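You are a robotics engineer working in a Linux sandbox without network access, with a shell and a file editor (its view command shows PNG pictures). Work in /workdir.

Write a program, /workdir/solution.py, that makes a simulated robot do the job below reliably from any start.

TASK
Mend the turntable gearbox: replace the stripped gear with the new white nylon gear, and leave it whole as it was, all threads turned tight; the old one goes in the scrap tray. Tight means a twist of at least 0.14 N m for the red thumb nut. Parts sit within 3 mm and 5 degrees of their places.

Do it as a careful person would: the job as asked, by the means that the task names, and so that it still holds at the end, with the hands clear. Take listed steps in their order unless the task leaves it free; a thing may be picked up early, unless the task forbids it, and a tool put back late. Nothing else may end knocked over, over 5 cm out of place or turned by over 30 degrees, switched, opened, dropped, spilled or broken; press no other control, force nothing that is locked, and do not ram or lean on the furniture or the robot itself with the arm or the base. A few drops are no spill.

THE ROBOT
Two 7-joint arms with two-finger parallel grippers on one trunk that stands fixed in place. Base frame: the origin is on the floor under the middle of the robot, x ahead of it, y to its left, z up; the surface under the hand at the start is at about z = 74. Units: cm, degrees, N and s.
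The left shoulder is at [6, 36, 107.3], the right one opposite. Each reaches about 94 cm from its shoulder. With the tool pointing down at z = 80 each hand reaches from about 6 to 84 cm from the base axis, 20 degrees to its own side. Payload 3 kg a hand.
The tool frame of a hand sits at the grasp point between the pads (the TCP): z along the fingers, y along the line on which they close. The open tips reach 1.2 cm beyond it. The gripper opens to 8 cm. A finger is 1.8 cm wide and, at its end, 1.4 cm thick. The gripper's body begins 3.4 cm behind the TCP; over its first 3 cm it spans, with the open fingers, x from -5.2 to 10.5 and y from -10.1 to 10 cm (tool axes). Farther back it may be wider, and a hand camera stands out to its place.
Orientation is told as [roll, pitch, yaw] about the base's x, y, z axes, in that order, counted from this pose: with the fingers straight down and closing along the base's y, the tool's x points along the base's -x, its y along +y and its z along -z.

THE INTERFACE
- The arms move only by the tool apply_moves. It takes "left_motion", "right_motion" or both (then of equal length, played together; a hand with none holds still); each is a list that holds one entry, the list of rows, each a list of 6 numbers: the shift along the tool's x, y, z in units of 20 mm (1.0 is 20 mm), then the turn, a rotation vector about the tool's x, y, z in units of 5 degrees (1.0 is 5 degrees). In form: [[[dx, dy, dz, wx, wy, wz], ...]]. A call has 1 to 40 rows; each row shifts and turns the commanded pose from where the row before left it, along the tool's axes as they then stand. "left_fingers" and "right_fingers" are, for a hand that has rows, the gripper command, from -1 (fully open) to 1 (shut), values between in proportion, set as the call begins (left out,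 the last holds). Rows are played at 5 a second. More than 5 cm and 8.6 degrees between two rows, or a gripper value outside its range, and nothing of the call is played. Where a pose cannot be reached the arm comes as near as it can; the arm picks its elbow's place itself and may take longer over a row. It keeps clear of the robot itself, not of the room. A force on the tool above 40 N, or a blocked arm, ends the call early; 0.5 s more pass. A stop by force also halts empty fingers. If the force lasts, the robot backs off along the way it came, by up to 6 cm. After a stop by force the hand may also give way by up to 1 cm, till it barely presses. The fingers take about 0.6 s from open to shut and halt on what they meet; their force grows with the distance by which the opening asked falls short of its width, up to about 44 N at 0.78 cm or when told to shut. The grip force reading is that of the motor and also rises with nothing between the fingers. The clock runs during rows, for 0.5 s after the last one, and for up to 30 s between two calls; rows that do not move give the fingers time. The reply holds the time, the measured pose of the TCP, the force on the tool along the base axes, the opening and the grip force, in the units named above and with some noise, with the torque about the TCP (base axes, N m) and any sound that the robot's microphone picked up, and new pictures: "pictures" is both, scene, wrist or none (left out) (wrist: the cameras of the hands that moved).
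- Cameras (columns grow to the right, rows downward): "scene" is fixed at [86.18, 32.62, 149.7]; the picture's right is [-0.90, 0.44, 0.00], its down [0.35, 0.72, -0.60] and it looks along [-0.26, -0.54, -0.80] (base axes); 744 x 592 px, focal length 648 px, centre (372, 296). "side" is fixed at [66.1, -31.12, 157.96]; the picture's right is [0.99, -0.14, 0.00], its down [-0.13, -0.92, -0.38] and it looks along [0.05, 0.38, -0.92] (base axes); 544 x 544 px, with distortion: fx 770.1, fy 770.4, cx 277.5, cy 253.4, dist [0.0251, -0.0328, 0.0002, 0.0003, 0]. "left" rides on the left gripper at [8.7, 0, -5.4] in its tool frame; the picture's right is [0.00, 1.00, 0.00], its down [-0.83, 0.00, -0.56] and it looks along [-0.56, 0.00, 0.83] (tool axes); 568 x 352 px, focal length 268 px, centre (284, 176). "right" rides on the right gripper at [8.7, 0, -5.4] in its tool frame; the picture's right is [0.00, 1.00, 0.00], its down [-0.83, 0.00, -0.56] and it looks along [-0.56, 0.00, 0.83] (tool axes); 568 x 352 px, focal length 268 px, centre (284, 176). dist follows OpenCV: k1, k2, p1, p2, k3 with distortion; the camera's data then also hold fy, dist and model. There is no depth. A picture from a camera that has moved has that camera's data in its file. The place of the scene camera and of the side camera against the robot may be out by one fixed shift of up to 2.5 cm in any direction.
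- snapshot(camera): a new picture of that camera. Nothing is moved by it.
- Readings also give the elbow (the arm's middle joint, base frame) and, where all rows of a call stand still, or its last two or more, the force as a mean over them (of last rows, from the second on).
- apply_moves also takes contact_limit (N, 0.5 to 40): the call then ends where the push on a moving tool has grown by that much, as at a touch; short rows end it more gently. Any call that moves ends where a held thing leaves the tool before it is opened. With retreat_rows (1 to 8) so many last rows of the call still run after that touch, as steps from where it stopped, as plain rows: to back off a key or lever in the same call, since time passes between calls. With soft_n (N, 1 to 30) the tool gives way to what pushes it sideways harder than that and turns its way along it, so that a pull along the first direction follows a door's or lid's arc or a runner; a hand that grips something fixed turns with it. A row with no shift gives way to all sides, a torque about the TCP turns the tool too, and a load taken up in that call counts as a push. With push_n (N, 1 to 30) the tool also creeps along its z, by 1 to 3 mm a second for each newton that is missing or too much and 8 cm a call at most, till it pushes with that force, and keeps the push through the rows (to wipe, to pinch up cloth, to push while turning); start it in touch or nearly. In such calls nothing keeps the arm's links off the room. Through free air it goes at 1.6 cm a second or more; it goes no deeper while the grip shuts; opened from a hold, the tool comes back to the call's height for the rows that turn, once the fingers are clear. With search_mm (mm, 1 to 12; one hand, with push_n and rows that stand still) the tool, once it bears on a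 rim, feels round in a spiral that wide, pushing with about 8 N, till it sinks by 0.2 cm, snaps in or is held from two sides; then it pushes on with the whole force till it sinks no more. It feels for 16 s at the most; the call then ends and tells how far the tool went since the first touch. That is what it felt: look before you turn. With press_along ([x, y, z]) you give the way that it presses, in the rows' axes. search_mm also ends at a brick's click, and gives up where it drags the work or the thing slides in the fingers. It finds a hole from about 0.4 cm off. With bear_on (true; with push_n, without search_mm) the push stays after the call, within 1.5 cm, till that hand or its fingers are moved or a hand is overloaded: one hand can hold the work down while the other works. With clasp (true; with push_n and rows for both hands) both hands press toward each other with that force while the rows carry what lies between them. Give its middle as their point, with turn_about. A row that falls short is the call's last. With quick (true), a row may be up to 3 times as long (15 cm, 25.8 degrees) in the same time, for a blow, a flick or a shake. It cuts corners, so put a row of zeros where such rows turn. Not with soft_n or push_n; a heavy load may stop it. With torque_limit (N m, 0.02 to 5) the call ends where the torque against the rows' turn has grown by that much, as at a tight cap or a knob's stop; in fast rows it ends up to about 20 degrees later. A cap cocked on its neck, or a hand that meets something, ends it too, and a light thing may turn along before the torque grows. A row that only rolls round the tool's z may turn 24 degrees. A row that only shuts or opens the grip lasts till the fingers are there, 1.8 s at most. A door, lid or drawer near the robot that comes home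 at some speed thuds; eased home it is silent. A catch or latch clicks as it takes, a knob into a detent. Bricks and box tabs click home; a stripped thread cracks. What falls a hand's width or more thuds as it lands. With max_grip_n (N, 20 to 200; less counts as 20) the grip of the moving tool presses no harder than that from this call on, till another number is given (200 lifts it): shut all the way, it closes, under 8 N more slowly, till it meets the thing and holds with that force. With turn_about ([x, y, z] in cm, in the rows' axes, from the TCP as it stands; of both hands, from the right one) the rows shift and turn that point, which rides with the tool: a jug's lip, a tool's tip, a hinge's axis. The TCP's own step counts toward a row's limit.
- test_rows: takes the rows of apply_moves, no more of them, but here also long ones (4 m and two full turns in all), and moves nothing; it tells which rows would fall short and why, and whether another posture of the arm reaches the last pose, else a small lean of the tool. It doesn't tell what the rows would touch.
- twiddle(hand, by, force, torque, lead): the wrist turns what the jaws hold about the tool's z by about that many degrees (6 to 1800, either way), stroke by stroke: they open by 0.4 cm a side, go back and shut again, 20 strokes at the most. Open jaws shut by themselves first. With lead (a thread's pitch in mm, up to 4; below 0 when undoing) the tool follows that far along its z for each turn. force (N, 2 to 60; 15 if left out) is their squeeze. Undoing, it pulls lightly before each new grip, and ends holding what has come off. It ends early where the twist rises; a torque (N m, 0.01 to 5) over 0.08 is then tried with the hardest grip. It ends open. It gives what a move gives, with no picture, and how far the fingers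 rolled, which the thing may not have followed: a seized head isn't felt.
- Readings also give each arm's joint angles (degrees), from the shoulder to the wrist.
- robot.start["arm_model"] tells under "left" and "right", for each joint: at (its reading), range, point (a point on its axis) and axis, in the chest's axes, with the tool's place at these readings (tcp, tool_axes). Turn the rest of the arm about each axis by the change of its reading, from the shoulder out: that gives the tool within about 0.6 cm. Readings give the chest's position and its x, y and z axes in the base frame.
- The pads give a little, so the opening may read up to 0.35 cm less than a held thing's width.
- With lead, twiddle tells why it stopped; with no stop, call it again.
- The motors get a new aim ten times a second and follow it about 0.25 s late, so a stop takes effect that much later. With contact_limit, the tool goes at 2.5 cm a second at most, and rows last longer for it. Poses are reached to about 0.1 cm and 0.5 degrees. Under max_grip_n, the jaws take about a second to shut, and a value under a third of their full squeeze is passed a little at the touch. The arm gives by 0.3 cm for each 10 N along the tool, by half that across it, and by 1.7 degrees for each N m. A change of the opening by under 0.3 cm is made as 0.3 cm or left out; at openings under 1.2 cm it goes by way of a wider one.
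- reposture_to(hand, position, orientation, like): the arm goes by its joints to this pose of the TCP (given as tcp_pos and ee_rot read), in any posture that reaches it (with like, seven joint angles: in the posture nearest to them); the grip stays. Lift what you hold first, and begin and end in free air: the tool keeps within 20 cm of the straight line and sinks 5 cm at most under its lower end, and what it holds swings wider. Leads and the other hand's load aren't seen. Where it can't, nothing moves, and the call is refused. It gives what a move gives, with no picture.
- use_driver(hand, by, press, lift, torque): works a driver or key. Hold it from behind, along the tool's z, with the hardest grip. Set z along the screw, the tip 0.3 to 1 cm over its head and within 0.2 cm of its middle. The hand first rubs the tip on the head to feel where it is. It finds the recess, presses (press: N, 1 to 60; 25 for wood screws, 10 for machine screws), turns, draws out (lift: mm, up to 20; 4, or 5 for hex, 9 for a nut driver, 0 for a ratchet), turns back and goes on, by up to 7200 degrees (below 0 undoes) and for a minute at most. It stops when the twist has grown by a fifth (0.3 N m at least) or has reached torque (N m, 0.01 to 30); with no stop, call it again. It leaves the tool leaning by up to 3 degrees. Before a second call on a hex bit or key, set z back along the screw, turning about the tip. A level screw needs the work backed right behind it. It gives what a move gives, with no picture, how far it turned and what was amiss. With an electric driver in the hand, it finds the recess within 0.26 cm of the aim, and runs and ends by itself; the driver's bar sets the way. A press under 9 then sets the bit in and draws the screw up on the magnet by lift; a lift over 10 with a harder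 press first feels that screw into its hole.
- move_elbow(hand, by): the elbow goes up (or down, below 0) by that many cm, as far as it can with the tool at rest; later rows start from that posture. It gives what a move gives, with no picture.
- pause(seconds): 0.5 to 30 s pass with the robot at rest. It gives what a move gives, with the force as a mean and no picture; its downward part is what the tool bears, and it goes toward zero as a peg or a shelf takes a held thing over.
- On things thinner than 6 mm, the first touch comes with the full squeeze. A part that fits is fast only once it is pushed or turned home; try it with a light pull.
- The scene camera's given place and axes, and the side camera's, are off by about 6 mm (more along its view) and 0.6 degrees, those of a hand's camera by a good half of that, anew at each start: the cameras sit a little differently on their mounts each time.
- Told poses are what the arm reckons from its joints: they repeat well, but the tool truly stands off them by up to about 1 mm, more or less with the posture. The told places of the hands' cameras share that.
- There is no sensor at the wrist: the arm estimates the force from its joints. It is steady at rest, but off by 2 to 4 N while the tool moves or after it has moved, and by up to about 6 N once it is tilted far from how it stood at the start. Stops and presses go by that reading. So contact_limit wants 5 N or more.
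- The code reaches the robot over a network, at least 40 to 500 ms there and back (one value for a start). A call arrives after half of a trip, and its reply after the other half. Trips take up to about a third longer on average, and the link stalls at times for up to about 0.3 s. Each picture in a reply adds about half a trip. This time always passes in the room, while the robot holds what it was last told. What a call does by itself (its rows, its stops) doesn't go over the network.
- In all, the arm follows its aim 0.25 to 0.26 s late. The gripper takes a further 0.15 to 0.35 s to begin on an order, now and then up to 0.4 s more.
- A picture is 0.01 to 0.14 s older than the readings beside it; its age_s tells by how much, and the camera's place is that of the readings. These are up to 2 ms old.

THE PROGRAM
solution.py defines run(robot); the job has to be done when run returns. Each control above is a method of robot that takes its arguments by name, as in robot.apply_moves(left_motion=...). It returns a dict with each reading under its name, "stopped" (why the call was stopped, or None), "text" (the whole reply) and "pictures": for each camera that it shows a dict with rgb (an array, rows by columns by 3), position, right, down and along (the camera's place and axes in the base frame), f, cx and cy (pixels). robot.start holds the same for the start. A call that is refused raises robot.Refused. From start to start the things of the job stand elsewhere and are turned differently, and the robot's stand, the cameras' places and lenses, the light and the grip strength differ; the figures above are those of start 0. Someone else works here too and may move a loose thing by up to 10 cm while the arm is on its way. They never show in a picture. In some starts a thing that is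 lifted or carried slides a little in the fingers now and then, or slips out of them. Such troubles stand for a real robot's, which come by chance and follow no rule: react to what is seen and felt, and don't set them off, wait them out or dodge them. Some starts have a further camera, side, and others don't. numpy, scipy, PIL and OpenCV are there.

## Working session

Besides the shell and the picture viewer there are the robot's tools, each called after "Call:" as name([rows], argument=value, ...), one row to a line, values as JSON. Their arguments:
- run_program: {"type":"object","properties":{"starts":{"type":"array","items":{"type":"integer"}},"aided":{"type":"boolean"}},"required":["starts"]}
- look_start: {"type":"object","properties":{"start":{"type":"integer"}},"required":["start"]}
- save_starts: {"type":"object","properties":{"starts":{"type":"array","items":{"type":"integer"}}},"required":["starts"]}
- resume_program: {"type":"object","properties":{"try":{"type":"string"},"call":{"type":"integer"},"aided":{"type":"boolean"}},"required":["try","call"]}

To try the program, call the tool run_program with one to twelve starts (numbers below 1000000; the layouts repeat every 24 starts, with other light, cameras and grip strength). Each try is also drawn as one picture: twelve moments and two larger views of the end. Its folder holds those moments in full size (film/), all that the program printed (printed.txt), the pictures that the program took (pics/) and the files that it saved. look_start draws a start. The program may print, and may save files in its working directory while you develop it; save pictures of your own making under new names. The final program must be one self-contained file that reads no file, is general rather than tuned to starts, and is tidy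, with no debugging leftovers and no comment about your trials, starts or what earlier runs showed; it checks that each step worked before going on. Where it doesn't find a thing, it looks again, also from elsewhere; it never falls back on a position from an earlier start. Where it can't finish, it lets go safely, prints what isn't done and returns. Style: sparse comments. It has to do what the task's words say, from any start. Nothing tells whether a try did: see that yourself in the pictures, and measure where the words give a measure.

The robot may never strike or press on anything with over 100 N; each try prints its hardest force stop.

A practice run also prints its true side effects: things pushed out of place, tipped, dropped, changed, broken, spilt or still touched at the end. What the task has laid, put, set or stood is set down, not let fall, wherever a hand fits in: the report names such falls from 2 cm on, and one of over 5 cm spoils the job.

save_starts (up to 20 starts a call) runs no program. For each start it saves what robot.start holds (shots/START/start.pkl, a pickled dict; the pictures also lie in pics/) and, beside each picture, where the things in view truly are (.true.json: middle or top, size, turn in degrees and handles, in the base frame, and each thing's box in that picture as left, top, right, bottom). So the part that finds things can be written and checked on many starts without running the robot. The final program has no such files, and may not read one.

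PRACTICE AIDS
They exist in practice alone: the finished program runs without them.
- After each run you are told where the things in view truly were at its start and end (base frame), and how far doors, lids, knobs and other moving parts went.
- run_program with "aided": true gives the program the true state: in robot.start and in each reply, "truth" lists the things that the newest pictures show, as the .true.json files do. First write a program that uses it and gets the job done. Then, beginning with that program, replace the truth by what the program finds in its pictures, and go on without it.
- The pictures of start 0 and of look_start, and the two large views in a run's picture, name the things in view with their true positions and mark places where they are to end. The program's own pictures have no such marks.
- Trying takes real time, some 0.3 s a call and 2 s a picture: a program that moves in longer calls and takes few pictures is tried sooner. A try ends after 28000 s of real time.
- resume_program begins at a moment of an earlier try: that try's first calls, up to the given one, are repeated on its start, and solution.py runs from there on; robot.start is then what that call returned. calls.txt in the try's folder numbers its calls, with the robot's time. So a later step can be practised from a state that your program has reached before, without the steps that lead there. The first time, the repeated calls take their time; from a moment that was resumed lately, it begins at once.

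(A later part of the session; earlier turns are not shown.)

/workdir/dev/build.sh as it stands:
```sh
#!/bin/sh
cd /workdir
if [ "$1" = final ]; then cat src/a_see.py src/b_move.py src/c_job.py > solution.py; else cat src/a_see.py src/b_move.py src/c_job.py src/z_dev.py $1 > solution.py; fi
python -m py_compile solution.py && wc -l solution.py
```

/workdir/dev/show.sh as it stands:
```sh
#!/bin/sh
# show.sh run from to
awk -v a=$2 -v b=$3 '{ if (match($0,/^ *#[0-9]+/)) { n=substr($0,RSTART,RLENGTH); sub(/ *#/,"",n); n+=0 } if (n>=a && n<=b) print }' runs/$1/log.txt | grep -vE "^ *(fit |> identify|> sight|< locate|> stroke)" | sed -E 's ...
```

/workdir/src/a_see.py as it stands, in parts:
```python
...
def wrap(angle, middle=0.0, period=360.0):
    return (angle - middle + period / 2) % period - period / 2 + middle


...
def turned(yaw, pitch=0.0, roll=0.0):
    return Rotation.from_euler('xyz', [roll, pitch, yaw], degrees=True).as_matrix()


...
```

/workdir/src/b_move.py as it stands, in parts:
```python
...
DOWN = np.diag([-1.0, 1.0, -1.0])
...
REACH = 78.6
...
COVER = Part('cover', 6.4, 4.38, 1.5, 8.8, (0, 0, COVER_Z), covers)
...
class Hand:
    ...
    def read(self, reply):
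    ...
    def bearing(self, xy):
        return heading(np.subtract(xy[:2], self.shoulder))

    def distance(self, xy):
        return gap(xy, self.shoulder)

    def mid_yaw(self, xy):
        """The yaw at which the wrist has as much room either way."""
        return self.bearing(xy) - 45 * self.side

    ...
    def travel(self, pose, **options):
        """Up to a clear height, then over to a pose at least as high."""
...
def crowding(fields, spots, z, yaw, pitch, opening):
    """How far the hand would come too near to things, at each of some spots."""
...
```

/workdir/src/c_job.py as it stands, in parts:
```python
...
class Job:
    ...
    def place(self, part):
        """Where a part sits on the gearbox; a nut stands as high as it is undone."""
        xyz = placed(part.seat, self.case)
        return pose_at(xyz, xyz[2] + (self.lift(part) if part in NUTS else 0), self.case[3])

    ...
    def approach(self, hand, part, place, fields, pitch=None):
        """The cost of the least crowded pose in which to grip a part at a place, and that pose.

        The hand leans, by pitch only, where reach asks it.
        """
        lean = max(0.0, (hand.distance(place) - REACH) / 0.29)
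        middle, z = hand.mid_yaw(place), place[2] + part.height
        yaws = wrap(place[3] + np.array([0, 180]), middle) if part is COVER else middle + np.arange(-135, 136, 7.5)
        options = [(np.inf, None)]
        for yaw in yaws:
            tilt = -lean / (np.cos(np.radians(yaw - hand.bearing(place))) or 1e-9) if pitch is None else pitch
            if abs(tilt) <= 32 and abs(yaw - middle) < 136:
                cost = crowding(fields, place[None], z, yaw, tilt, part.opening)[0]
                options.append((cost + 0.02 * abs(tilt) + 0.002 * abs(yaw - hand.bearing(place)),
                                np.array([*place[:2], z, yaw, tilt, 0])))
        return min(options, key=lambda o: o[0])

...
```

```bash
cd /workdir && sed -n '264,270p' runs/028_start20/calls.txt | cut -c1-200; cat > dev/e11.py <<'EOF'

def run(robot):
    h = Hand(robot, 'right')
    print(robot.start['right_joint angles'], h.pose)
    for yaw in (104, 150, 200):
        goal = np.array([65.93, 8.14, 85.5, yaw, 22, 0])
        poses = [h.aim + (goal - h.aim) * k for k in np.linspace(0, 1, 15)[1:]]
        rows, last = [], h.aim
        for pose in poses:
            a, b = turned(*last[3:]) @ DOWN, turned(*pose[3:]) @ DOWN
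            turn = Rotation.from_matrix(a.T @ b).as_rotvec(degrees=True)
            rows.append([float(v) for v in (*((pose[:3] - last[:3]) @ a / 2), *(turn / 5))])
            last = pose
        r = robot.test_rows(right_motion=[rows])
        print(yaw, {k: str(v)[:500] for k, v in r.items()})
    try: h.travel(np.array([65.93, 8.14, 85.5, 104, 22, 0]))
    except Trouble: pass
    r = robot.pause(seconds=0.5); print(r['right_joint angles'], r['right_elbow'], h.pose)
EOF
cat src/a_see.py src/b_move.py dev/e11.py > solution.py
```

```text
264 513.8 s apply_moves
265 515.2 s apply_moves
266 517.5 s apply_moves
267 522.4 s apply_moves
268 524.2 s apply_moves
269 525.8 s apply_moves
270 527.6 s apply_moves
```

Call:
resume_program(try="028_start20", call=266, aided=true)

```text
start 20: the program ran to its end; ended at 525 s after 5 calls; force stops 0; side effects: drive middle is still touched; picture: runs/029_start20/film.png
truly, at the start (base frame, cm): gearbox case middle [75.2, -5.2, 77.4], turned -1.0 degrees; brass gear middle [72.2, -7.0, 78.4], turned -1.0 degrees; white nylon gear middle [76.3, 6.0, 75.0], turned 8.0 degrees; black gear middle [78.9, -7.1, 78.4], turned -1.0 degrees; gearbox cover middle [75.2, -7.0, 79.8], turned -1.0 degrees; red thumb nut middle [68.0, -6.9, 80.9], turned -1.0 degrees; red thumb nut middle [82.4, -7.2, 80.9], turned -1.0 degrees; stripped gear middle [75.5, -7.0, 78.4], turned -1.0 degrees; scrap tray top [83.3, -20.8, 74.4], turned -100.0 degrees; blue t-shirt middle [79.5, 23.4, 76.6], its own corners (two of the hem, then the upper outer ends) [[70.7, 28.1, 74.2], [82.3, 16.3, 74.2], [84.2, 18.5, 75.6], [77.3, 30.8, 74.1]], the middle of its top edge [90.2, 17.0, 74.8], 20% lying open; orange t-shirt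 middle [81.5, -41.5, 76.6], its own corners (two of the hem, then the upper outer ends) [[82.9, -31.6, 74.2], [75.8, -46.6, 74.2], [78.5, -47.6, 75.6], [87.7, -36.9, 74.1]], the middle of its top edge [79.1, -53.8, 74.8], 20% lying open; scrap tray middle [83.3, -20.8, 75.4], turned -100.0 degrees; folded teal t-shirt middle [78.4, 48.1, 77.1], turned -89.0 degrees; folded teal t-shirt middle [78.7, 47.3, 75.0], turned -91.0 degrees
truly, at the end (base frame, cm): gearbox case middle [70.5, -5.1, 77.4], turned -1.0 degrees; brass gear middle [67.4, -6.9, 78.4], turned -1.0 degrees; white nylon gear middle [66.0, 8.1, 84.2], turned -96.0 degrees; black gear middle [74.1, -7.0, 78.4], turned -1.0 degrees; gearbox cover middle [70.4, -6.9, 79.8], turned -1.0 degrees; red thumb nut middle [71.9, -20.5, 74.8], turned -86.0 degrees; red thumb nut middle [66.0, -15.9, 74.8], turned -102.0 degrees; stripped gear middle [70.7, -6.9, 78.4], turned -1.0 degrees; scrap tray top [83.3, -20.8, 74.4], turned -100.0 degrees; blue t-shirt middle [79.5, 23.4, 76.6], its own corners (two of the hem, then the upper outer ends) [[70.7, 28.1, 74.2], [82.3, 16.3, 74.2], [84.2, 18.5, 75.6], [77.3, 30.8, 74.1]], the middle of its top edge [90.2, 17.0, 74.8], 20% lying open; rack jaw middle [93.5, 2.5, 76.5], turned 165.0 degrees; scrap tray middle [83.3, -20.8, 75.4], turned -100.0 degrees; folded teal t-shirt middle [78.4, 48.1, 77.1], turned -89.0 degrees; folded teal t-shirt middle [78.7, 47.3, 75.0], turned -91.0 degrees
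[6.8, 70.0, 37.2, 55.4, -46.3, 44.0, -161.8] [8.185e+01 2.260e+00 8.554e+01 2.063e+02 2.190e+01 1.000e-01]
104 {'stopped': 'None', 'text': 'every row is in reach', 'every row is in reach': '', 'truth': "[{'name': 'gearbox case', 'centre': [70.5, -5.1, 77.4], 'size': [17.0, 10.4, 6.8], 'yaw': -1.0, 'tilt': 0, 'foot_top_z': [74.0, 80.8]}, {'name': 'brass gear', 'centre': [67.4, -6.9, 78.4], 'size': [2.9, 2.9, 2.0], 'yaw': -1.0, 'tilt': 0, 'foot_top_z': [77.4, 79.4]}, {'name': 'white nylon gear', 'centre': [81.9, 2.2, 84.3], 'size': [3.5, 3.5, 2.0], 'yaw': 6.0, 'tilt': 0, 'foot_top_z': [83.3, 85.3]}, {'name': 'black gear', 'centre': [74.1, -7.0, 78.4], 'size': [3.1, 3.1, 2.0], 'yaw': -1.0, 'tilt':", 'pictures': '{}'}
150 {'stopped': 'None', 'text': 'every row is in reach', 'every row is in reach': '', 'truth': "[{'name': 'gearbox case', 'centre': [70.5, -5.1, 77.4], 'size': [17.0, 10.4, 6.8], 'yaw': -1.0, 'tilt': 0, 'foot_top_z': [74.0, 80.8]}, {'name': 'brass gear', 'centre': [67.4, -6.9, 78.4], 'size': [2.9, 2.9, 2.0], 'yaw': -1.0, 'tilt': 0, 'foot_top_z': [77.4, 79.4]}, {'name': 'white nylon gear', 'centre': [81.9, 2.2, 84.2], 'size': [3.5, 3.5, 2.0], 'yaw': 6.0, 'tilt': 0, 'foot_top_z': [83.2, 85.2]}, {'name': 'black gear', 'centre': [74.1, -7.0, 78.4], 'size': [3.1, 3.1, 2.0], 'yaw': -1.0, 'tilt':", 'pictures': '{}'}
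200 {'stopped': 'None', 'text': 'every row is in reach', 'every row is in reach': '', 'truth': "[{'name': 'gearbox case', 'centre': [70.5, -5.1, 77.4], 'size': [17.0, 10.4, 6.8], 'yaw': -1.0, 'tilt': 0, 'foot_top_z': [74.0, 80.8]}, {'name': 'brass gear', 'centre': [67.4, -6.9, 78.4], 'size': [2.9, 2.9, 2.0], 'yaw': -1.0, 'tilt': 0, 'foot_top_z': [77.4, 79.4]}, {'name': 'white nylon gear', 'centre': [81.9, 2.2, 84.2], 'size': [3.5, 3.5, 2.0], 'yaw': 6.0, 'tilt': 0, 'foot_top_z': [83.2, 85.3]}, {'name': 'black gear', 'centre': [74.1, -7.0, 78.4], 'size': [3.1, 3.1, 2.0], 'yaw': -1.0, 'tilt':", 'pictures': '{}'}
[30.4, 59.9, 19.1, 58.4, -36.7, 77.5, -50.0] [31.6, -17.9, 116.4] [ 65.93   8.09  85.44 104.4   21.8    0.  ]
```

```bash
cd /workdir && python - <<'EOF'
import re
p='src/c_job.py'; s=open(p).read()
old=s[s.index("        lean = max(0.0, (hand.distance(place) - REACH) / 0.29)"):s.index("                cost = crowding(fields, place[None]")]
new='''        lean = (hand.distance(place) - REACH) / 0.29
        middle, z = hand.mid_yaw(place), place[2] + part.height
        yaws = wrap(place[3] + np.array([0, 180]), middle) if part is COVER else middle + np.arange(-135, 136, 7.5)
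        options = [(np.inf, None)]
        for yaw in yaws:
            outward = np.cos(np.radians(yaw - hand.bearing(place))) or 1e-9
            tilt = -max(lean, 0) / outward if pitch is None else pitch
            if abs(tilt) <= 32 and abs(yaw - middle) < 136 and -tilt * outward > lean - 1:
'''
s=s.replace(old,new); open(p,'w').write(s)
EOF
dev/build.sh
```

```text
1285 solution.py
```

Call:
run_program(starts=[20,28,29,30,31,32,33,34,35,36,37,38], aided=true)

```text
start 20: the program ran to its end; ended at 1209 s after 558 calls; force stops 0; side effects: none; picture: runs/030_start20/film.png
truly, at the start (base frame, cm): gearbox case middle [75.2, -5.2, 77.4], turned -1.0 degrees; brass gear middle [72.2, -7.0, 78.4], turned -1.0 degrees; white nylon gear middle [76.3, 6.0, 75.0], turned 8.0 degrees; black gear middle [78.9, -7.1, 78.4], turned -1.0 degrees; gearbox cover middle [75.2, -7.0, 79.8], turned -1.0 degrees; red thumb nut middle [68.0, -6.9, 80.9], turned -1.0 degrees; red thumb nut middle [82.4, -7.2, 80.9], turned -1.0 degrees; stripped gear middle [75.5, -7.0, 78.4], turned -1.0 degrees; scrap tray top [83.3, -20.8, 74.4], turned -100.0 degrees; blue t-shirt middle [79.5, 23.4, 76.6], its own corners (two of the hem, then the upper outer ends) [[70.7, 28.1, 74.2], [82.3, 16.3, 74.2], [84.2, 18.5, 75.6], [77.3, 30.8, 74.1]], the middle of its top edge [90.2, 17.0, 74.8], 20% lying open; orange t-shirt middle [81.5, -41.5, 76.6], its own corners (two of the hem, then the upper outer ends) [[82.9, -31.6, 74.2], [75.8, -46.6, 74.2], [78.5, -47.6, 75.6], [87.7, -36.9, 74.1]], the middle of its top edge [79.1, -53.8, 74.8], 20% lying open; scrap tray middle [83.3, -20.8, 75.4], turned -100.0 degrees; folded teal t-shirt middle [78.4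, 48.1, 77.1], turned -89.0 degrees; folded teal t-shirt middle [78.7, 47.3, 75.0], turned -91.0 degrees
truly, at the end (base frame, cm): gearbox case middle [73.4, -6.2, 77.4], turned -126.0 degrees; brass gear middle [73.7, -2.7, 78.4], turned -126.0 degrees; white nylon gear middle [71.8, -5.4, 78.4], turned 174.0 degrees; black gear middle [69.8, -8.1, 78.4], turned -126.0 degrees; gearbox cover middle [72.0, -5.2, 79.8], turned -126.0 degrees; red thumb nut middle [76.2, 0.7, 80.9], turned -115.0 degrees; red thumb nut middle [67.8, -11.0, 80.9], turned -154.0 degrees; stripped gear middle [83.5, -21.2, 75.4], turned -57.0 degrees; scrap tray top [83.4, -20.8, 74.4], turned -100.0 degrees; folded teal t-shirt middle [78.4, 48.1, 77.1], turned -89.0 degrees; blue t-shirt middle [79.5, 23.4, 76.6], its own corners (two of the hem, then the upper outer ends) [[70.7, 28.1, 74.2], [82.3, 16.3, 74.2], [84.2, 18.5, 75.6], [77.3, 30.8, 74.1]], the middle of its top edge [90.2, 17.0, 74.8], 20% lying open; orange t-shirt middle [81.5, -41.5, 76.6], its own corners (two of the hem, then the upper outer ends) [[82.9, -31.6, 74.2], [75.8, -46.6, 74.2], [78.5, -47.6, 75.6], [87.7, -36.9, 74.1]], the middle of its top edge [79.1, -53.8, 74.8], 20% lying open; folded teal t-shirt middle [78.7, 47.3, 75.0], turned -91.0 degrees; scrap tray middle [83.4, -20.8, 75.4], turned -100.0 degrees
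T#557 locate: the right hand fell short of its aim

start 28: the program ran to its end; ended at 1096 s after 589 calls; force stops 0; side effects: none; picture: runs/030_start28/film.png
truly, at the start (base frame, cm): gearbox case middle [72.4, 6.7, 77.4], turned -32.0 degrees; brass gear middle [68.9, 6.7, 78.4], turned -32.0 degrees; white nylon gear middle [84.1, 21.1, 75.0], turned 13.0 degrees; black gear middle [74.6, 3.2, 78.4], turned -32.0 degrees; gearbox cover middle [71.5, 5.2, 79.8], turned -32.0 degrees; red thumb nut middle [65.3, 8.9, 80.9], turned -32.0 degrees; red thumb nut middle [77.6, 1.4, 80.9], turned -32.0 degrees; stripped gear middle [71.7, 5.0, 78.4], turned -32.0 degrees; scrap tray top [74.1, -12.0, 74.4], turned -106.0 degrees; blue t-shirt middle [79.5, 38.4, 76.6], its own corners (two of the hem, then the upper outer ends) [[70.7, 43.1, 74.2], [82.3, 31.3, 74.2], [84.2, 33.5, 75.6], [77.3, 45.8, 74.1]], the middle of its top edge [90.2, 32.0, 74.8], 20% lying open; scrap tray middle [74.1, -12.0, 75.4], turned -106.0 degrees; orange t-shirt middle [81.5, -26.5, 76.6], its own corners (two of the hem, then the upper outer ends) [[82.9, -16.6, 74.2], [75.8, -31.6, 74.2], [78.5, -32.6, 75.6], [87.7, -21.9, 74.1]], the middle of its top edge [79.1, -38.8, 74.8], 20% lying open
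truly, at the end (base frame, cm): gearbox case middle [72.5, 6.8, 77.4], turned -31.0 degrees; brass gear middle [69.0, 6.8, 78.4], turned -31.0 degrees; white nylon gear middle [71.8, 5.1, 78.4], turned -92.0 degrees; black gear middle [74.7, 3.3, 78.4], turned -31.0 degrees; gearbox cover middle [71.6, 5.2, 79.8], turned -32.0 degrees; red thumb nut middle [65.4, 9.0, 80.9], turned 175.0 degrees; red thumb nut middle [77.7, 1.5, 80.9], turned 173.0 degrees; stripped gear middle [74.2, -11.9, 75.4], turned -63.0 degrees; scrap tray top [74.1, -11.9, 74.4], turned -106.0 degrees; blue t-shirt middle [79.5, 38.4, 76.6], its own corners (two of the hem, then the upper outer ends) [[70.7, 43.1, 74.2], [82.3, 31.3, 74.2], [84.2, 33.5, 75.6], [77.3, 45.8, 74.1]], the middle of its top edge [90.2, 32.0, 74.8], 20% lying open; orange t-shirt middle [81.5, -26.5, 76.6], its own corners (two of the hem, then the upper outer ends) [[82.9, -16.6, 74.2], [75.8, -31.6, 74.2], [78.5, -32.6, 75.6], [87.7, -21.9, 74.1]], the middle of its top edge [79.1, -38.8, 74.8], 20% lying open; scrap tray middle [74.1, -11.9, 75.4], turned -106.0 degrees

start 29: the program ran to its end; ended at 978 s after 490 calls; force stops 0; side effects: none; picture: runs/030_start29/film.png
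truly, at the start (base frame, cm): gearbox case middle [66.8, -9.7, 77.4], turned -17.0 degrees; brass gear middle [63.4, -10.6, 78.4], turned -17.0 degrees; white nylon gear middle [77.2, 7.3, 75.0], turned -25.0 degrees; black gear middle [69.9, -12.5, 78.4], turned -17.0 degrees; gearbox cover middle [66.3, -11.4, 79.8], turned -17.0 degrees; red thumb nut middle [59.4, -9.4, 80.9], turned -17.0 degrees; red thumb nut middle [73.2, -13.5, 80.9], turned -17.0 degrees; stripped gear middle [66.6, -11.5, 78.4], turned -17.0 degrees; scrap tray top [73.8, -24.7, 74.4], turned -93.0 degrees; orange t-shirt middle [76.5, -41.5, 76.6], its own corners (two of the hem, then the upper outer ends) [[77.9, -31.6, 74.2], [70.8, -46.6, 74.2], [73.5, -47.6, 75.6], [82.7, -36.9, 74.1]], the middle of its top edge [74.1, -53.8, 74.8], 20% lying open; scrap tray middle [73.8, -24.7, 75.4], turned -93.0 degrees; blue t-shirt middle [74.5, 23.4, 76.6], its own corners (two of the hem, then the upper outer ends) [[65.7, 28.1, 74.2], [77.3, 16.3, 74.2], [79.2, 18.5, 75.6], [72.3, 30.8, 74.1]], the middle of its top edge [85.2, 17.0, 74.8], 20% lying open; rack jaw middle [88.5, 2.5, 76.5], turned 165.0 degrees
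truly, at the end (base frame, cm): gearbox case middle [67.0, -9.8, 77.4], turned -18.0 degrees; brass gear middle [63.6, -10.6, 78.4], turned -18.0 degrees; white nylon gear middle [66.7, -11.6, 78.4], turned -128.0 degrees; black gear middle [69.9, -12.6, 78.4], turned -18.0 degrees; gearbox cover middle [66.4, -11.5, 79.8], turned -18.0 degrees; red thumb nut middle [59.6, -9.3, 80.9], turned -39.0 degrees; red thumb nut middle [73.3, -13.7, 80.9], turned -46.0 degrees; stripped gear middle [73.6, -24.7, 75.4], turned -42.0 degrees; scrap tray top [73.8, -24.7, 74.4], turned -93.0 degrees; folded teal t-shirt middle [73.4, 48.1, 77.1], turned -89.0 degrees; scrap tray middle [73.8, -24.7, 75.4], turned -93.0 degrees; blue t-shirt middle [74.5, 23.4, 76.6], its own corners (two of the hem, then the upper outer ends) [[65.7, 28.1, 74.2], [77.3, 16.3, 74.2], [79.2, 18.5, 75.6], [72.3, 30.8, 74.1]], the middle of its top edge [85.2, 17.0, 74.8], 20% lying open; orange t-shirt middle [76.5, -41.5, 76.6], its own corners (two of the hem, then the upper outer ends) [[77.9, -31.6, 74.2], [70.8, -46.6, 74.2], [73.5, -47.6, 75.6], [82.7, -36.9, 74.1]], the middle of its top edge [74.1, -53.8, 74.8], 20% lying open; folded teal t-shirt middle [73.7, 47.3, 75.0], turned -91.0 degrees

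start 30: the program ran to its end; ended at 1026 s after 605 calls; force stops 0; side effects: none; picture: runs/030_start30/film.png
truly, at the start (base frame, cm): gearbox case middle [69.3, 9.8, 77.4], turned 3.0 degrees; brass gear middle [66.4, 7.9, 78.4], turned 3.0 degrees; white nylon gear middle [79.7, 22.9, 75.0], turned -24.0 degrees; black gear middle [73.1, 8.2, 78.4], turned 3.0 degrees; gearbox cover middle [69.4, 8.0, 79.8], turned 3.0 degrees; red thumb nut middle [62.2, 7.7, 80.9], turned 3.0 degrees; red thumb nut middle [76.6, 8.3, 80.9], turned 3.0 degrees; stripped gear middle [69.7, 8.0, 78.4], turned 3.0 degrees; scrap tray top [77.7, -6.1, 74.4], turned 83.0 degrees; blue t-shirt middle [74.5, 38.4, 76.6], its own corners (two of the hem, then the upper outer ends) [[65.7, 43.1, 74.2], [77.3, 31.3, 74.2], [79.2, 33.5, 75.6], [72.3, 45.8, 74.1]], the middle of its top edge [85.2, 32.0, 74.8], 20% lying open; scrap tray middle [77.7, -6.1, 75.4], turned 83.0 degrees; orange t-shirt middle [76.5, -26.5, 76.6], its own corners (two of the hem, then the upper outer ends) [[77.9, -16.6, 74.2], [70.8, -31.6, 74.2], [73.5, -32.6, 75.6], [82.7, -21.9, 74.1]], the middle of its top edge [74.1, -38.8, 74.8], 20% lying open; rack jaw middle [88.5, 17.5, 76.5], turned 165.0 degrees; folded teal t-shirt middle [73.4, 63.1, 77.1], turned -89.0 degrees
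truly, at the end (base frame, cm): gearbox case middle [69.4, 9.9, 77.4], turned 3.0 degrees; brass gear middle [66.5, 8.0, 78.4], turned 3.0 degrees; white nylon gear middle [69.7, 8.1, 78.4], turned -95.0 degrees; black gear middle [73.2, 8.3, 78.4], turned 3.0 degrees; gearbox cover middle [69.5, 8.1, 79.8], turned 3.0 degrees; red thumb nut middle [60.5, 19.6, 75.1], turned -137.0 degrees; red thumb nut middle [66.5, -7.0, 74.8], turned -178.0 degrees; stripped gear middle [77.8, -6.0, 75.4], turned 9.0 degrees; scrap tray top [77.7, -6.1, 74.4], turned 83.0 degrees; blue t-shirt middle [74.5, 38.4, 76.6], its own corners (two of the hem, then the upper outer ends) [[65.7, 43.1, 74.2], [77.3, 31.3, 74.2], [79.2, 33.5, 75.6], [72.3, 45.8, 74.1]], the middle of its top edge [85.2, 32.0, 74.8], 20% lying open; orange t-shirt middle [76.5, -26.5, 76.6], its own corners (two of the hem, then the upper outer ends) [[77.9, -16.6, 74.2], [70.8, -31.6, 74.2], [73.5, -32.6, 75.6], [82.7, -21.9, 74.1]], the middle of its top edge [74.1, -38.8, 74.8], 20% lying open
T#338 locate: the first nut slipped out of the left hand
T#422 start_nut: the first nut does not catch its thread
T#435 sight: the first nut is not where it was
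T#522 start_nut: the first nut does not catch its thread
Stopped because the first nut does not catch its thread. Not done: put the first nut on tight, put the second nut on tight, put the gearbox back in its place.

start 31: the program ran to its end; ended at 1154 s after 580 calls; force stops 0; side effects: none; picture: runs/030_start31/film.png
truly, at the start (base frame, cm): gearbox case middle [74.2, -6.3, 77.4], turned -1.0 degrees; brass gear middle [71.1, -8.1, 78.4], turned -1.0 degrees; white nylon gear middle [76.1, 4.4, 75.0], turned -5.0 degrees; black gear middle [77.8, -8.2, 78.4], turned -1.0 degrees; gearbox cover middle [74.1, -8.1, 79.8], turned -1.0 degrees; red thumb nut middle [66.9, -8.0, 80.9], turned -1.0 degrees; red thumb nut middle [81.3, -8.3, 80.9], turned -1.0 degrees; stripped gear middle [74.4, -8.1, 78.4], turned -1.0 degrees; scrap tray top [72.2, -22.1, 74.4], turned -85.0 degrees; blue t-shirt middle [74.5, 23.4, 76.6], its own corners (two of the hem, then the upper outer ends) [[65.7, 28.1, 74.2], [77.3, 16.3, 74.2], [79.2, 18.5, 75.6], [72.3, 30.8, 74.1]], the middle of its top edge [85.2, 17.0, 74.8], 20% lying open; rack jaw middle [88.5, 2.5, 76.5], turned 165.0 degrees; scrap tray middle [72.2, -22.1, 75.4], turned -85.0 degrees; orange t-shirt middle [76.5, -41.5, 76.6], its own corners (two of the hem, then the upper outer ends) [[77.9, -31.6, 74.2], [70.8, -46.6, 74.2], [73.5, -47.6, 75.6], [82.7, -36.9, 74.1]], the middle of its top edge [74.1, -53.8, 74.8], 20% lying open; folded teal t-shirt middle [73.4, 48.1, 77.1], turned -89.0 degrees; folded teal t-shirt middle [73.7, 47.3, 75.0], turned -91.0 degrees
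truly, at the end (base frame, cm): gearbox case middle [74.1, -6.2, 77.4], turned -1.0 degrees; brass gear middle [71.1, -7.9, 78.4], turned 0.0 degrees; white nylon gear middle [74.4, -8.0, 78.4], turned 99.0 degrees; black gear middle [77.8, -8.1, 78.4], turned 0.0 degrees; gearbox cover middle [74.2, -8.0, 79.8], turned -1.0 degrees; red thumb nut middle [66.9, -7.9, 80.9], turned -26.0 degrees; red thumb nut middle [81.3, -8.1, 80.9], turned -155.0 degrees; stripped gear middle [72.1, -22.0, 75.4], turned -77.0 degrees; scrap tray top [72.2, -22.1, 74.4], turned -85.0 degrees; scrap tray middle [72.2, -22.1, 75.4], turned -85.0 degrees; folded teal t-shirt middle [73.4, 48.1, 77.1], turned -89.0 degrees; blue t-shirt middle [74.5, 23.4, 76.6], its own corners (two of the hem, then the upper outer ends) [[65.7, 28.1, 74.2], [77.3, 16.3, 74.2], [79.2, 18.5, 75.6], [72.3, 30.8, 74.1]], the middle of its top edge [85.2, 17.0, 74.8], 20% lying open; orange t-shirt middle [76.5, -41.5, 76.6], its own corners (two of the hem, then the upper outer ends) [[77.9, -31.6, 74.2], [70.8, -46.6, 74.2], [73.5, -47.6, 75.6], [82.7, -36.9, 74.1]], the middle of its top edge [74.1, -53.8, 74.8], 20% lying open; folded teal t-shirt middle [73.7, 47.3, 75.0], turned -91.0 degrees

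start 32: the program ran to its end; ended at 1024 s after 652 calls; force stops 0; side effects: drive stripped was dropped, not set down; picture: runs/030_start32/film.png
truly, at the start (base frame, cm): gearbox case middle [74.8, 2.1, 77.4], turned -8.0 degrees; brass gear middle [71.5, 0.7, 78.4], turned -8.0 degrees; white nylon gear middle [76.2, 16.4, 75.0], turned -16.0 degrees; black gear middle [78.2, -0.3, 78.4], turned -8.0 degrees; gearbox cover middle [74.5, 0.3, 79.8], turned -8.0 degrees; red thumb nut middle [67.4, 1.3, 80.9], turned -8.0 degrees; red thumb nut middle [81.6, -0.8, 80.9], turned -8.0 degrees; stripped gear middle [74.8, 0.2, 78.4], turned -8.0 degrees; scrap tray top [69.2, -14.0, 74.4], turned -122.0 degrees; blue t-shirt middle [74.5, 33.4, 76.6], its own corners (two of the hem, then the upper outer ends) [[65.7, 38.1, 74.2], [77.3, 26.3, 74.2], [79.2, 28.5, 75.6], [72.3, 40.8, 74.1]], the middle of its top edge [85.2, 27.0, 74.8], 20% lying open; scrap tray middle [69.2, -14.0, 75.4], turned -122.0 degrees; rack jaw middle [88.5, 12.5, 76.5], turned 165.0 degrees; orange t-shirt middle [76.5, -31.5, 76.6], its own corners (two of the hem, then the upper outer ends) [[77.9, -21.6, 74.2], [70.8, -36.6, 74.2], [73.5, -37.6, 75.6], [82.7, -26.9, 74.1]], the middle of its top edge [74.1, -43.8, 74.8], 20% lying open; folded teal t-shirt middle [73.4, 58.1, 77.1], turned -89.0 degrees
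truly, at the end (base frame, cm): gearbox case middle [68.7, 0.6, 77.4], turned -8.0 degrees; brass gear middle [65.5, -0.8, 78.4], turned -8.0 degrees; white nylon gear middle [59.4, 18.5, 75.0], turned -86.0 degrees; black gear middle [72.1, -1.7, 78.4], turned -8.0 degrees; gearbox cover middle [76.1, 13.6, 74.3], turned 59.0 degrees; red thumb nut middle [64.0, 13.7, 74.8], turned -116.0 degrees; red thumb nut middle [57.9, -8.7, 74.8], turned 97.0 degrees; stripped gear middle [58.0, -24.7, 75.0], turned 0.0 degrees; scrap tray top [69.2, -14.0, 74.4], turned -122.0 degrees; blue t-shirt middle [74.5, 33.4, 76.6], its own corners (two of the hem, then the upper outer ends) [[65.7, 38.1, 74.2], [77.3, 26.3, 74.2], [79.2, 28.5, 75.6], [72.3, 40.8, 74.1]], the middle of its top edge [85.2, 27.0, 74.8], 20% lying open; orange t-shirt middle [76.5, -31.5, 76.6], its own corners (two of the hem, then the upper outer ends) [[77.9, -21.6, 74.2], [70.8, -36.6, 74.2], [73.5, -37.6, 75.6], [82.7, -26.9, 74.1]], the middle of its top edge [74.1, -43.8, 74.8], 20% lying open; scrap tray middle [69.2, -14.0, 75.4], turned -122.0 degrees; folded teal t-shirt middle [73.4, 58.1, 77.1], turned -89.0 degrees; folded teal t-shirt middle [73.7, 57.3, 75.0], turned -91.0 degrees
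T#332 survey: the stripped gear slipped out of the right hand
T#333 sight_tray: the right hand was stopped: stopped in row 1 (right hand): the held th
T#401 bring: the stripped gear is not to be found
T#418 lift_off: the right hand missed the stripped gear
Stopped because the scrap tray cannot be located. Not done: put the stripped gear in the tray, fit the new gear, put the cover on, put the first nut on tight, put the second nut on tight, put the gearbox back in its place.

start 33: the program ran to its end; ended at 987 s after 500 calls; force stops 0; side effects: none; picture: runs/030_start33/film.png
truly, at the start (base frame, cm): gearbox case middle [64.3, -3.7, 77.4], turned 21.0 degrees; brass gear middle [62.1, -6.5, 78.4], turned 21.0 degrees; white nylon gear middle [77.8, 13.9, 75.0], turned 25.0 degrees; black gear middle [68.4, -4.1, 78.4], turned 21.0 degrees; gearbox cover middle [64.9, -5.4, 79.8], turned 21.0 degrees; red thumb nut middle [58.2, -8.0, 80.9], turned 21.0 degrees; red thumb nut middle [71.6, -2.8, 80.9], turned 21.0 degrees; stripped gear middle [65.2, -5.3, 78.4], turned 21.0 degrees; scrap tray top [69.0, -22.2, 74.4], turned -96.0 degrees; blue t-shirt middle [74.5, 28.4, 76.6], its own corners (two of the hem, then the upper outer ends) [[65.7, 33.1, 74.2], [77.3, 21.3, 74.2], [79.2, 23.5, 75.6], [72.3, 35.8, 74.1]], the middle of its top edge [85.2, 22.0, 74.8], 20% lying open; orange t-shirt middle [76.5, -36.5, 76.6], its own corners (two of the hem, then the upper outer ends) [[77.9, -26.6, 74.2], [70.8, -41.6, 74.2], [73.5, -42.6, 75.6], [82.7, -31.9, 74.1]], the middle of its top edge [74.1, -48.8, 74.8], 20% lying open; scrap tray middle [69.0, -22.2, 75.4], turned -96.0 degrees; folded teal t-shirt middle [73.4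, 53.1, 77.1], turned -89.0 degrees; folded teal t-shirt middle [73.7, 52.3, 75.0], turned -91.0 degrees; rack jaw middle [88.5, 7.5, 76.5], turned 165.0 degrees
truly, at the end (base frame, cm): gearbox case middle [64.4, -3.6, 77.4], turned 21.0 degrees; brass gear middle [62.2, -6.3, 78.4], turned 21.0 degrees; white nylon gear middle [65.3, -5.1, 78.4], turned -49.0 degrees; black gear middle [68.4, -3.9, 78.4], turned 21.0 degrees; gearbox cover middle [65.0, -5.3, 79.8], turned 20.0 degrees; red thumb nut middle [58.3, -7.8, 80.9], turned -7.0 degrees; red thumb nut middle [71.7, -2.7, 80.9], turned -120.0 degrees; stripped gear middle [69.1, -21.9, 75.4], turned -62.0 degrees; scrap tray top [69.0, -22.2, 74.4], turned -96.0 degrees; scrap tray middle [69.0, -22.2, 75.4], turned -96.0 degrees; blue t-shirt middle [74.5, 28.4, 76.6], its own corners (two of the hem, then the upper outer ends) [[65.7, 33.1, 74.2], [77.3, 21.3, 74.2], [79.2, 23.5, 75.6], [72.3, 35.8, 74.1]], the middle of its top edge [85.2, 22.0, 74.8], 20% lying open; orange t-shirt middle [76.5, -36.5, 76.6], its own corners (two of the hem, then the upper outer ends) [[77.9, -26.6, 74.2], [70.8, -41.6, 74.2], [73.5, -42.6, 75.6], [82.7, -31.9, 74.1]], the middle of its top edge [74.1, -48.8, 74.8], 20% lying open; folded teal t-shirt middle [73.4, 53.1, 77.1], turned -89.0 degrees; folded teal t-shirt middle [73.7, 52.3, 75.0], turned -91.0 degrees

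start 34: the program ran to its end; ended at 492 s after 284 calls; force stops 0; side effects: none; picture: runs/030_start34/film.png
truly, at the start (base frame, cm): gearbox case middle [74.3, -4.9, 77.4], turned 0.0 degrees; brass gear middle [71.3, -6.7, 78.4], turned 0.0 degrees; white nylon gear middle [81.1, 8.6, 75.0], turned 1.0 degrees; black gear middle [78.0, -6.7, 78.4], turned 0.0 degrees; gearbox cover middle [74.3, -6.7, 79.8], turned 0.0 degrees; red thumb nut middle [67.1, -6.7, 80.9], turned 0.0 degrees; red thumb nut middle [81.5, -6.7, 80.9], turned 0.0 degrees; stripped gear middle [74.6, -6.7, 78.4], turned 0.0 degrees; scrap tray top [75.3, -18.1, 74.4], turned -96.0 degrees; orange t-shirt middle [81.5, -36.5, 76.6], its own corners (two of the hem, then the upper outer ends) [[82.9, -26.6, 74.2], [75.8, -41.6, 74.2], [78.5, -42.6, 75.6], [87.7, -31.9, 74.1]], the middle of its top edge [79.1, -48.8, 74.8], 20% lying open; scrap tray middle [75.3, -18.1, 75.4], turned -96.0 degrees; blue t-shirt middle [79.5, 28.4, 76.6], its own corners (two of the hem, then the upper outer ends) [[70.7, 33.1, 74.2], [82.3, 21.3, 74.2], [84.2, 23.5, 75.6], [77.3, 35.8, 74.1]], the middle of its top edge [90.2, 22.0, 74.8], 20% lying open
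truly, at the end (base frame, cm): gearbox case middle [70.3, -5.0, 77.4], turned 1.0 degrees; brass gear middle [67.3, -6.9, 78.4], turned 1.0 degrees; white nylon gear middle [73.4, 10.8, 75.0], turned 50.0 degrees; black gear middle [74.0, -6.8, 78.4], turned 1.0 degrees; gearbox cover middle [70.3, -6.8, 79.8], turned 1.0 degrees; red thumb nut middle [64.4, -16.0, 74.8], turned -99.0 degrees; red thumb nut middle [67.3, 8.1, 74.8], turned -172.0 degrees; stripped gear middle [70.6, -6.9, 78.4], turned 1.0 degrees; scrap tray top [75.3, -18.1, 74.4], turned -96.0 degrees; blue t-shirt middle [79.5, 28.4, 76.6], its own corners (two of the hem, then the upper outer ends) [[70.7, 33.1, 74.2], [82.3, 21.3, 74.2], [84.2, 23.5, 75.6], [77.3, 35.8, 74.1]], the middle of its top edge [90.2, 22.0, 74.8], 20% lying open; scrap tray middle [75.3, -18.1, 75.4], turned -96.0 degrees; orange t-shirt middle [81.5, -36.5, 76.6], its own corners (two of the hem, then the upper outer ends) [[82.9, -26.6, 74.2], [75.8, -41.6, 74.2], [78.5, -42.6, 75.6], [87.7, -31.9, 74.1]], the middle of its top edge [79.1, -48.8, 74.8], 20% lying open; folded teal t-shirt middle [78.4, 53.1, 77.1], turned -89.0 degrees; folded teal t-shirt middle [78.7, 52.3, 75.0], turned -91.0 degrees
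T#267 set_down: the left hand fell short of its aim
T#269 set_down: the left hand fell short of its aim
T#271 set_down: the left hand fell short of its aim
T#273 set_down: the left hand fell short of its aim
Stopped because the left hand fell short of its aim. Not done: fetch the new gear, take the cover off, put the stripped gear in the tray, fit the new gear, put the cover on, put the first nut on tight, put the second nut on tight, put the gearbox back in its place.

start 35: the program ran to its end; ended at 1266 s after 589 calls; force stops 1, the hardest at 44 N; side effects: none; picture: runs/030_start35/film.png
truly, at the start (base frame, cm): gearbox case middle [72.6, -8.9, 77.4], turned 34.0 degrees; brass gear middle [71.1, -12.1, 78.4], turned 34.0 degrees; white nylon gear middle [79.4, 5.0, 75.0], turned -14.0 degrees; black gear middle [76.7, -8.3, 78.4], turned 34.0 degrees; gearbox cover middle [73.6, -10.4, 79.8], turned 34.0 degrees; red thumb nut middle [67.6, -14.4, 80.9], turned 34.0 degrees; red thumb nut middle [79.6, -6.4, 80.9], turned 34.0 degrees; stripped gear middle [73.9, -10.2, 78.4], turned 34.0 degrees; scrap tray top [74.1, -28.5, 74.4], turned -88.0 degrees; scrap tray middle [74.1, -28.5, 75.4], turned -88.0 degrees; blue t-shirt middle [79.5, 23.4, 76.6], its own corners (two of the hem, then the upper outer ends) [[70.7, 28.1, 74.2], [82.3, 16.3, 74.2], [84.2, 18.5, 75.6], [77.3, 30.8, 74.1]], the middle of its top edge [90.2, 17.0, 74.8], 20% lying open; orange t-shirt middle [81.5, -41.5, 76.6], its own corners (two of the hem, then the upper outer ends) [[82.9, -31.6, 74.2], [75.8, -46.6, 74.2], [78.5, -47.6, 75.6], [87.7, -36.9, 74.1]], the middle of its top edge [79.1, -53.8, 74.8], 20% lying open
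truly, at the end (base frame, cm): gearbox case middle [72.6, -8.9, 77.4], turned 33.0 degrees; brass gear middle [71.1, -12.0, 78.4], turned 33.0 degrees; white nylon gear middle [73.8, -10.2, 78.4], turned 103.0 degrees; black gear middle [76.7, -8.3, 78.4], turned 34.0 degrees; gearbox cover middle [73.6, -10.4, 79.8], turned 33.0 degrees; red thumb nut middle [67.6, -14.3, 80.9], turned 15.0 degrees; red thumb nut middle [79.6, -6.4, 80.9], turned 22.0 degrees; stripped gear middle [74.0, -28.3, 75.4], turned -61.0 degrees; scrap tray top [74.1, -28.5, 74.4], turned -88.0 degrees; scrap tray middle [74.1, -28.5, 75.4], turned -88.0 degrees; folded teal t-shirt middle [78.4, 48.1, 77.1], turned -89.0 degrees; blue t-shirt middle [79.5, 23.4, 76.6], its own corners (two of the hem, then the upper outer ends) [[70.7, 28.1, 74.2], [82.3, 16.3, 74.2], [84.2, 18.5, 75.6], [77.3, 30.8, 74.1]], the middle of its top edge [90.2, 17.0, 74.8], 20% lying open; orange t-shirt middle [81.5, -41.5, 76.6], its own corners (two of the hem, then the upper outer ends) [[82.9, -31.6, 74.2], [75.8, -46.6, 74.2], [78.5, -47.6, 75.6], [87.7, -36.9, 74.1]], the middle of its top edge [79.1, -53.8, 74.8], 20% lying open; folded teal t-shirt middle [78.7, 47.3, 75.0], turned -91.0 degrees
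T#260 pick: the left hand was stopped: stopped in row 3 (left hand): the force on 
T#270 pick: the left hand met something on its way down

start 36: the program ran to its end; ended at 1136 s after 564 calls; force stops 0; side effects: none; picture: runs/030_start36/film.png
truly, at the start (base frame, cm): gearbox case middle [76.1, 5.8, 77.4], turned 18.0 degrees; brass gear middle [73.8, 3.1, 78.4], turned 18.0 degrees; white nylon gear middle [73.8, 19.2, 75.0], turned -24.0 degrees; black gear middle [80.1, 5.2, 78.4], turned 18.0 degrees; gearbox cover middle [76.6, 4.1, 79.8], turned 18.0 degrees; red thumb nut middle [69.8, 1.8, 80.9], turned 18.0 degrees; red thumb nut middle [83.5, 6.3, 80.9], turned 18.0 degrees; stripped gear middle [76.9, 4.2, 78.4], turned 18.0 degrees; scrap tray top [74.3, -9.6, 74.4], turned -95.0 degrees; orange t-shirt middle [76.5, -26.5, 76.6], its own corners (two of the hem, then the upper outer ends) [[77.9, -16.6, 74.2], [70.8, -31.6, 74.2], [73.5, -32.6, 75.6], [82.7, -21.9, 74.1]], the middle of its top edge [74.1, -38.8, 74.8], 20% lying open; scrap tray middle [74.3, -9.6, 75.4], turned -95.0 degrees; blue t-shirt middle [74.5, 38.4, 76.6], its own corners (two of the hem, then the upper outer ends) [[65.7, 43.1, 74.2], [77.3, 31.3, 74.2], [79.2, 33.5, 75.6], [72.3, 45.8, 74.1]], the middle of its top edge [85.2, 32.0, 74.8], 20% lying open; rack jaw middle [88.5, 17.5, 76.5], turned 165.0 degrees
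truly, at the end (base frame, cm): gearbox case middle [76.2, 5.8, 77.4], turned 18.0 degrees; brass gear middle [73.9, 3.2, 78.4], turned 18.0 degrees; white nylon gear middle [77.0, 4.2, 78.4], turned -73.0 degrees; black gear middle [80.2, 5.2, 78.4], turned 18.0 degrees; gearbox cover middle [76.7, 4.0, 79.8], turned 18.0 degrees; red thumb nut middle [69.8, 1.9, 80.9], turned -7.0 degrees; red thumb nut middle [83.6, 6.3, 80.9], turned -129.0 degrees; stripped gear middle [74.4, -9.5, 75.4], turned -68.0 degrees; scrap tray top [74.3, -9.6, 74.4], turned -95.0 degrees; blue t-shirt middle [74.5, 38.4, 76.6], its own corners (two of the hem, then the upper outer ends) [[65.7, 43.1, 74.2], [77.3, 31.3, 74.2], [79.2, 33.5, 75.6], [72.3, 45.8, 74.1]], the middle of its top edge [85.2, 32.0, 74.8], 20% lying open; orange t-shirt middle [76.5, -26.5, 76.6], its own corners (two of the hem, then the upper outer ends) [[77.9, -16.6, 74.2], [70.8, -31.6, 74.2], [73.5, -32.6, 75.6], [82.7, -21.9, 74.1]], the middle of its top edge [74.1, -38.8, 74.8], 20% lying open; scrap tray middle [74.3, -9.6, 75.4], turned -95.0 degrees; folded teal t-shirt middle [73.4, 63.1, 77.1], turned -89.0 degrees; folded teal t-shirt middle [73.7, 62.3, 75.0], turned -91.0 degrees

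start 37: the program ran to its end; ended at 973 s after 518 calls; force stops 0; side effects: none; picture: runs/030_start37/film.png
truly, at the start (base frame, cm): gearbox case middle [67.0, 10.6, 77.4], turned 6.0 degrees; brass gear middle [64.2, 8.5, 78.4], turned 6.0 degrees; white nylon gear middle [79.1, 22.2, 75.0], turned -2.0 degrees; black gear middle [70.9, 9.2, 78.4], turned 6.0 degrees; gearbox cover middle [67.2, 8.8, 79.8], turned 6.0 degrees; red thumb nut middle [60.1, 8.1, 80.9], turned 6.0 degrees; red thumb nut middle [74.4, 9.5, 80.9], turned 6.0 degrees; stripped gear middle [67.5, 8.9, 78.4], turned 6.0 degrees; scrap tray top [77.8, -5.0, 74.4], turned 41.0 degrees; blue t-shirt middle [74.5, 38.4, 76.6], its own corners (two of the hem, then the upper outer ends) [[65.7, 43.1, 74.2], [77.3, 31.3, 74.2], [79.2, 33.5, 75.6], [72.3, 45.8, 74.1]], the middle of its top edge [85.2, 32.0, 74.8], 20% lying open; orange t-shirt middle [76.5, -26.5, 76.6], its own corners (two of the hem, then the upper outer ends) [[77.9, -16.6, 74.2], [70.8, -31.6, 74.2], [73.5, -32.6, 75.6], [82.7, -21.9, 74.1]], the middle of its top edge [74.1, -38.8, 74.8], 20% lying open; scrap tray middle [77.8, -5.0, 75.4], turned 41.0 degrees
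truly, at the end (base frame, cm): gearbox case middle [67.1, 10.7, 77.4], turned 6.0 degrees; brass gear middle [64.3, 8.6, 78.4], turned 5.0 degrees; white nylon gear middle [67.6, 8.9, 78.4], turned -144.0 degrees; black gear middle [71.0, 9.2, 78.4], turned 5.0 degrees; gearbox cover middle [67.3, 8.9, 79.8], turned 5.0 degrees; red thumb nut middle [60.1, 8.2, 80.9], turned -21.0 degrees; red thumb nut middle [74.5, 9.6, 80.9], turned -24.0 degrees; stripped gear middle [78.0, -5.0, 75.4], turned 15.0 degrees; scrap tray top [77.8, -5.0, 74.4], turned 41.0 degrees; blue t-shirt middle [74.5, 38.4, 76.6], its own corners (two of the hem, then the upper outer ends) [[65.7, 43.1, 74.2], [77.3, 31.3, 74.2], [79.2, 33.5, 75.6], [72.3, 45.8, 74.1]], the middle of its top edge [85.2, 32.0, 74.8], 20% lying open; orange t-shirt middle [76.5, -26.5, 76.6], its own corners (two of the hem, then the upper outer ends) [[77.9, -16.6, 74.2], [70.8, -31.6, 74.2], [73.5, -32.6, 75.6], [82.7, -21.9, 74.1]], the middle of its top edge [74.1, -38.8, 74.8], 20% lying open; folded teal t-shirt middle [73.4, 63.1, 77.1], turned -89.0 degrees; folded teal t-shirt middle [73.7, 62.3, 75.0], turned -91.0 degrees

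start 38: the program ran to its end; ended at 1210 s after 526 calls; force stops 0; side effects: none; picture: runs/030_start38/film.png
truly, at the start (base frame, cm): gearbox case middle [66.9, 1.6, 77.4], turned -11.0 degrees; brass gear middle [63.6, 0.4, 78.4], turned -11.0 degrees; white nylon gear middle [78.4, 14.4, 75.0], turned -32.0 degrees; black gear middle [70.2, -0.9, 78.4], turned -11.0 degrees; gearbox cover middle [66.6, -0.2, 79.8], turned -11.0 degrees; red thumb nut middle [59.5, 1.2, 80.9], turned -11.0 degrees; red thumb nut middle [73.6, -1.5, 80.9], turned -11.0 degrees; stripped gear middle [66.9, -0.2, 78.4], turned -11.0 degrees; scrap tray top [72.1, -15.2, 74.4], turned -95.0 degrees; blue t-shirt middle [74.5, 33.4, 76.6], its own corners (two of the hem, then the upper outer ends) [[65.7, 38.1, 74.2], [77.3, 26.3, 74.2], [79.2, 28.5, 75.6], [72.3, 40.8, 74.1]], the middle of its top edge [85.2, 27.0, 74.8], 20% lying open; scrap tray middle [72.1, -15.2, 75.4], turned -95.0 degrees; orange t-shirt middle [76.5, -31.5, 76.6], its own corners (two of the hem, then the upper outer ends) [[77.9, -21.6, 74.2], [70.8, -36.6, 74.2], [73.5, -37.6, 75.6], [82.7, -26.9, 74.1]], the middle of its top edge [74.1, -43.8, 74.8], 20% lying open
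truly, at the end (base frame, cm): gearbox case middle [66.9, 1.5, 77.4], turned -11.0 degrees; brass gear middle [63.6, 0.4, 78.4], turned -11.0 degrees; white nylon gear middle [66.8, -0.3, 78.4], turned -121.0 degrees; black gear middle [70.2, -0.9, 78.4], turned -11.0 degrees; gearbox cover middle [66.5, -0.3, 79.8], turned -11.0 degrees; red thumb nut middle [59.5, 1.2, 80.9], turned -159.0 degrees; red thumb nut middle [73.6, -1.6, 80.9], turned -32.0 degrees; stripped gear middle [71.9, -15.2, 75.4], turned -42.0 degrees; scrap tray top [72.1, -15.2, 74.4], turned -95.0 degrees; blue t-shirt middle [74.5, 33.4, 76.6], its own corners (two of the hem, then the upper outer ends) [[65.7, 38.1, 74.2], [77.3, 26.3, 74.2], [79.2, 28.5, 75.6], [72.3, 40.8, 74.1]], the middle of its top edge [85.2, 27.0, 74.8], 20% lying open; orange t-shirt middle [76.5, -31.5, 76.6], its own corners (two of the hem, then the upper outer ends) [[77.9, -21.6, 74.2], [70.8, -36.6, 74.2], [73.5, -37.6, 75.6], [82.7, -26.9, 74.1]], the middle of its top edge [74.1, -43.8, 74.8], 20% lying open; scrap tray middle [72.1, -15.2, 75.4], turned -95.0 degrees; folded teal t-shirt middle [73.4, 58.1, 77.1], turned -89.0 degrees; folded teal t-shirt middle [73.7, 57.3, 75.0], turned -91.0 degrees
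```

```bash
cd /workdir && dev/show.sh 030_start20 535 558 170 | head -70
```

```text
#535 PIC 70 right 
> put_back
> slide_case [75.01 -6.91 74. -1.19 0. 0. ]
> locate right
#536 1139 r [69.99, -6.87, 86.05] [-0.4, 0.1, 88.1] F -0.3 -1.7 0.2 w 3.63 0.0 
#538 PIC 71 right 
#539 1143 r [69.98, -6.89, 86.04] [0.2, -0.1, -2.2] F -0.5 -1.1 -0.7 w 3.63 0.1 
#541 PIC 72 right 
#542 1146 r [70.51, -6.88, 85.55] [0.2, -0.1, -1.9] F 0.3 -1.7 1.2 w 6.43 0.1 fingers=-0.60 
#543 1149 r [70.5, -6.89, 80.22] [0.2, -0.1, -1.9] F 1.6 -0.7 0.1 w 6.43 0.1 contact_limit=10.00 
#544 1150 r [70.52, -6.89, 79.9] [0.2, -0.1, -1.9] F 0.9 -1.7 0.6 w 6.43 0.1 
#545 1151 r [70.5, -6.81, 79.8] [0.2, -0.1, -1.9] F -0.7 -1.1 -0.4 w 6.43 0.1 
#546 1153 r [70.49, -6.88, 79.82] [0.2, -0.1, -2.0] F 1.8 -1.6 0.6 w 4.35 44.2 max_grip_n=200.00 fingers=1.00 
#547 1155 r [70.43, -6.85, 79.84] [-0.1, 0.1, -1.9] F 0.0 -0.8 -12.6 w 4.35 43.4 
#548 1164 r [71.37, -6.88, 80.39] [-0.2, -0.1, -39.7] F 1.2 -1.0 -14.6 w 4.35 43.9 
#549 1172 r [73.02, -6.95, 80.46] [0.1, 0.2, -116.0] F -1.1 -0.3 -13.9 w 4.35 44.0 
#550 1181 r [72.26, -5.85, 80.61] [0.2, 1.4, -125.3] F 0.9 -0.9 -13.1 w 4.35 43.8 
#551 1185 r [71.8, -5.49, 80.73] [-0.2, 2.3, -125.9] F 1.4 -2.9 -13.3 w 4.35 43.7 
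#552 1186 r [71.8, -5.48, 80.33] [-0.2, 2.2, -125.9] F 2.0 -1.7 -14.0 w 4.35 43.4 
#553 1188 r [71.83, -5.45, 80.45] [-0.2, 2.3, -125.9] F -0.2 -1.6 -0.3 w 6.43 0.1 fingers=-0.60 
> locate right
#554 1190 r [71.74, -5.58, 85.46] [-0.2, 2.3, -125.9] F 0.7 0.2 -0.6 w 6.43 0.1 
#555 1198 r [71.92, -5.23, 85.83] [-1.9, -1.5, 111.8] F -0.5 -1.8 0.6 w 6.43 0.0 
#556 1201 r [71.97, -5.27, 85.82] [-2.0, -0.1, 144.0] F -0.8 -1.4 0.8 w 6.43 0.0 
#557 1203 r [71.97, -5.27, 85.82] [-2.0, -0.1, 144.0] F -1.0 -1.3 0.9 w 6.43 0.1 
TROUBLE locate the right hand fell short of its aim
> back_off
> put_back
> finish
> back_off
#558 1209 r [48.0, -34.07, 97.94] [0.3, -0.3, 20.0] F -0.1 -1.2 0.0 w 6.43 0.1 
END sim 1209 real 1667 calls 558 pics 72 troubles 1
```

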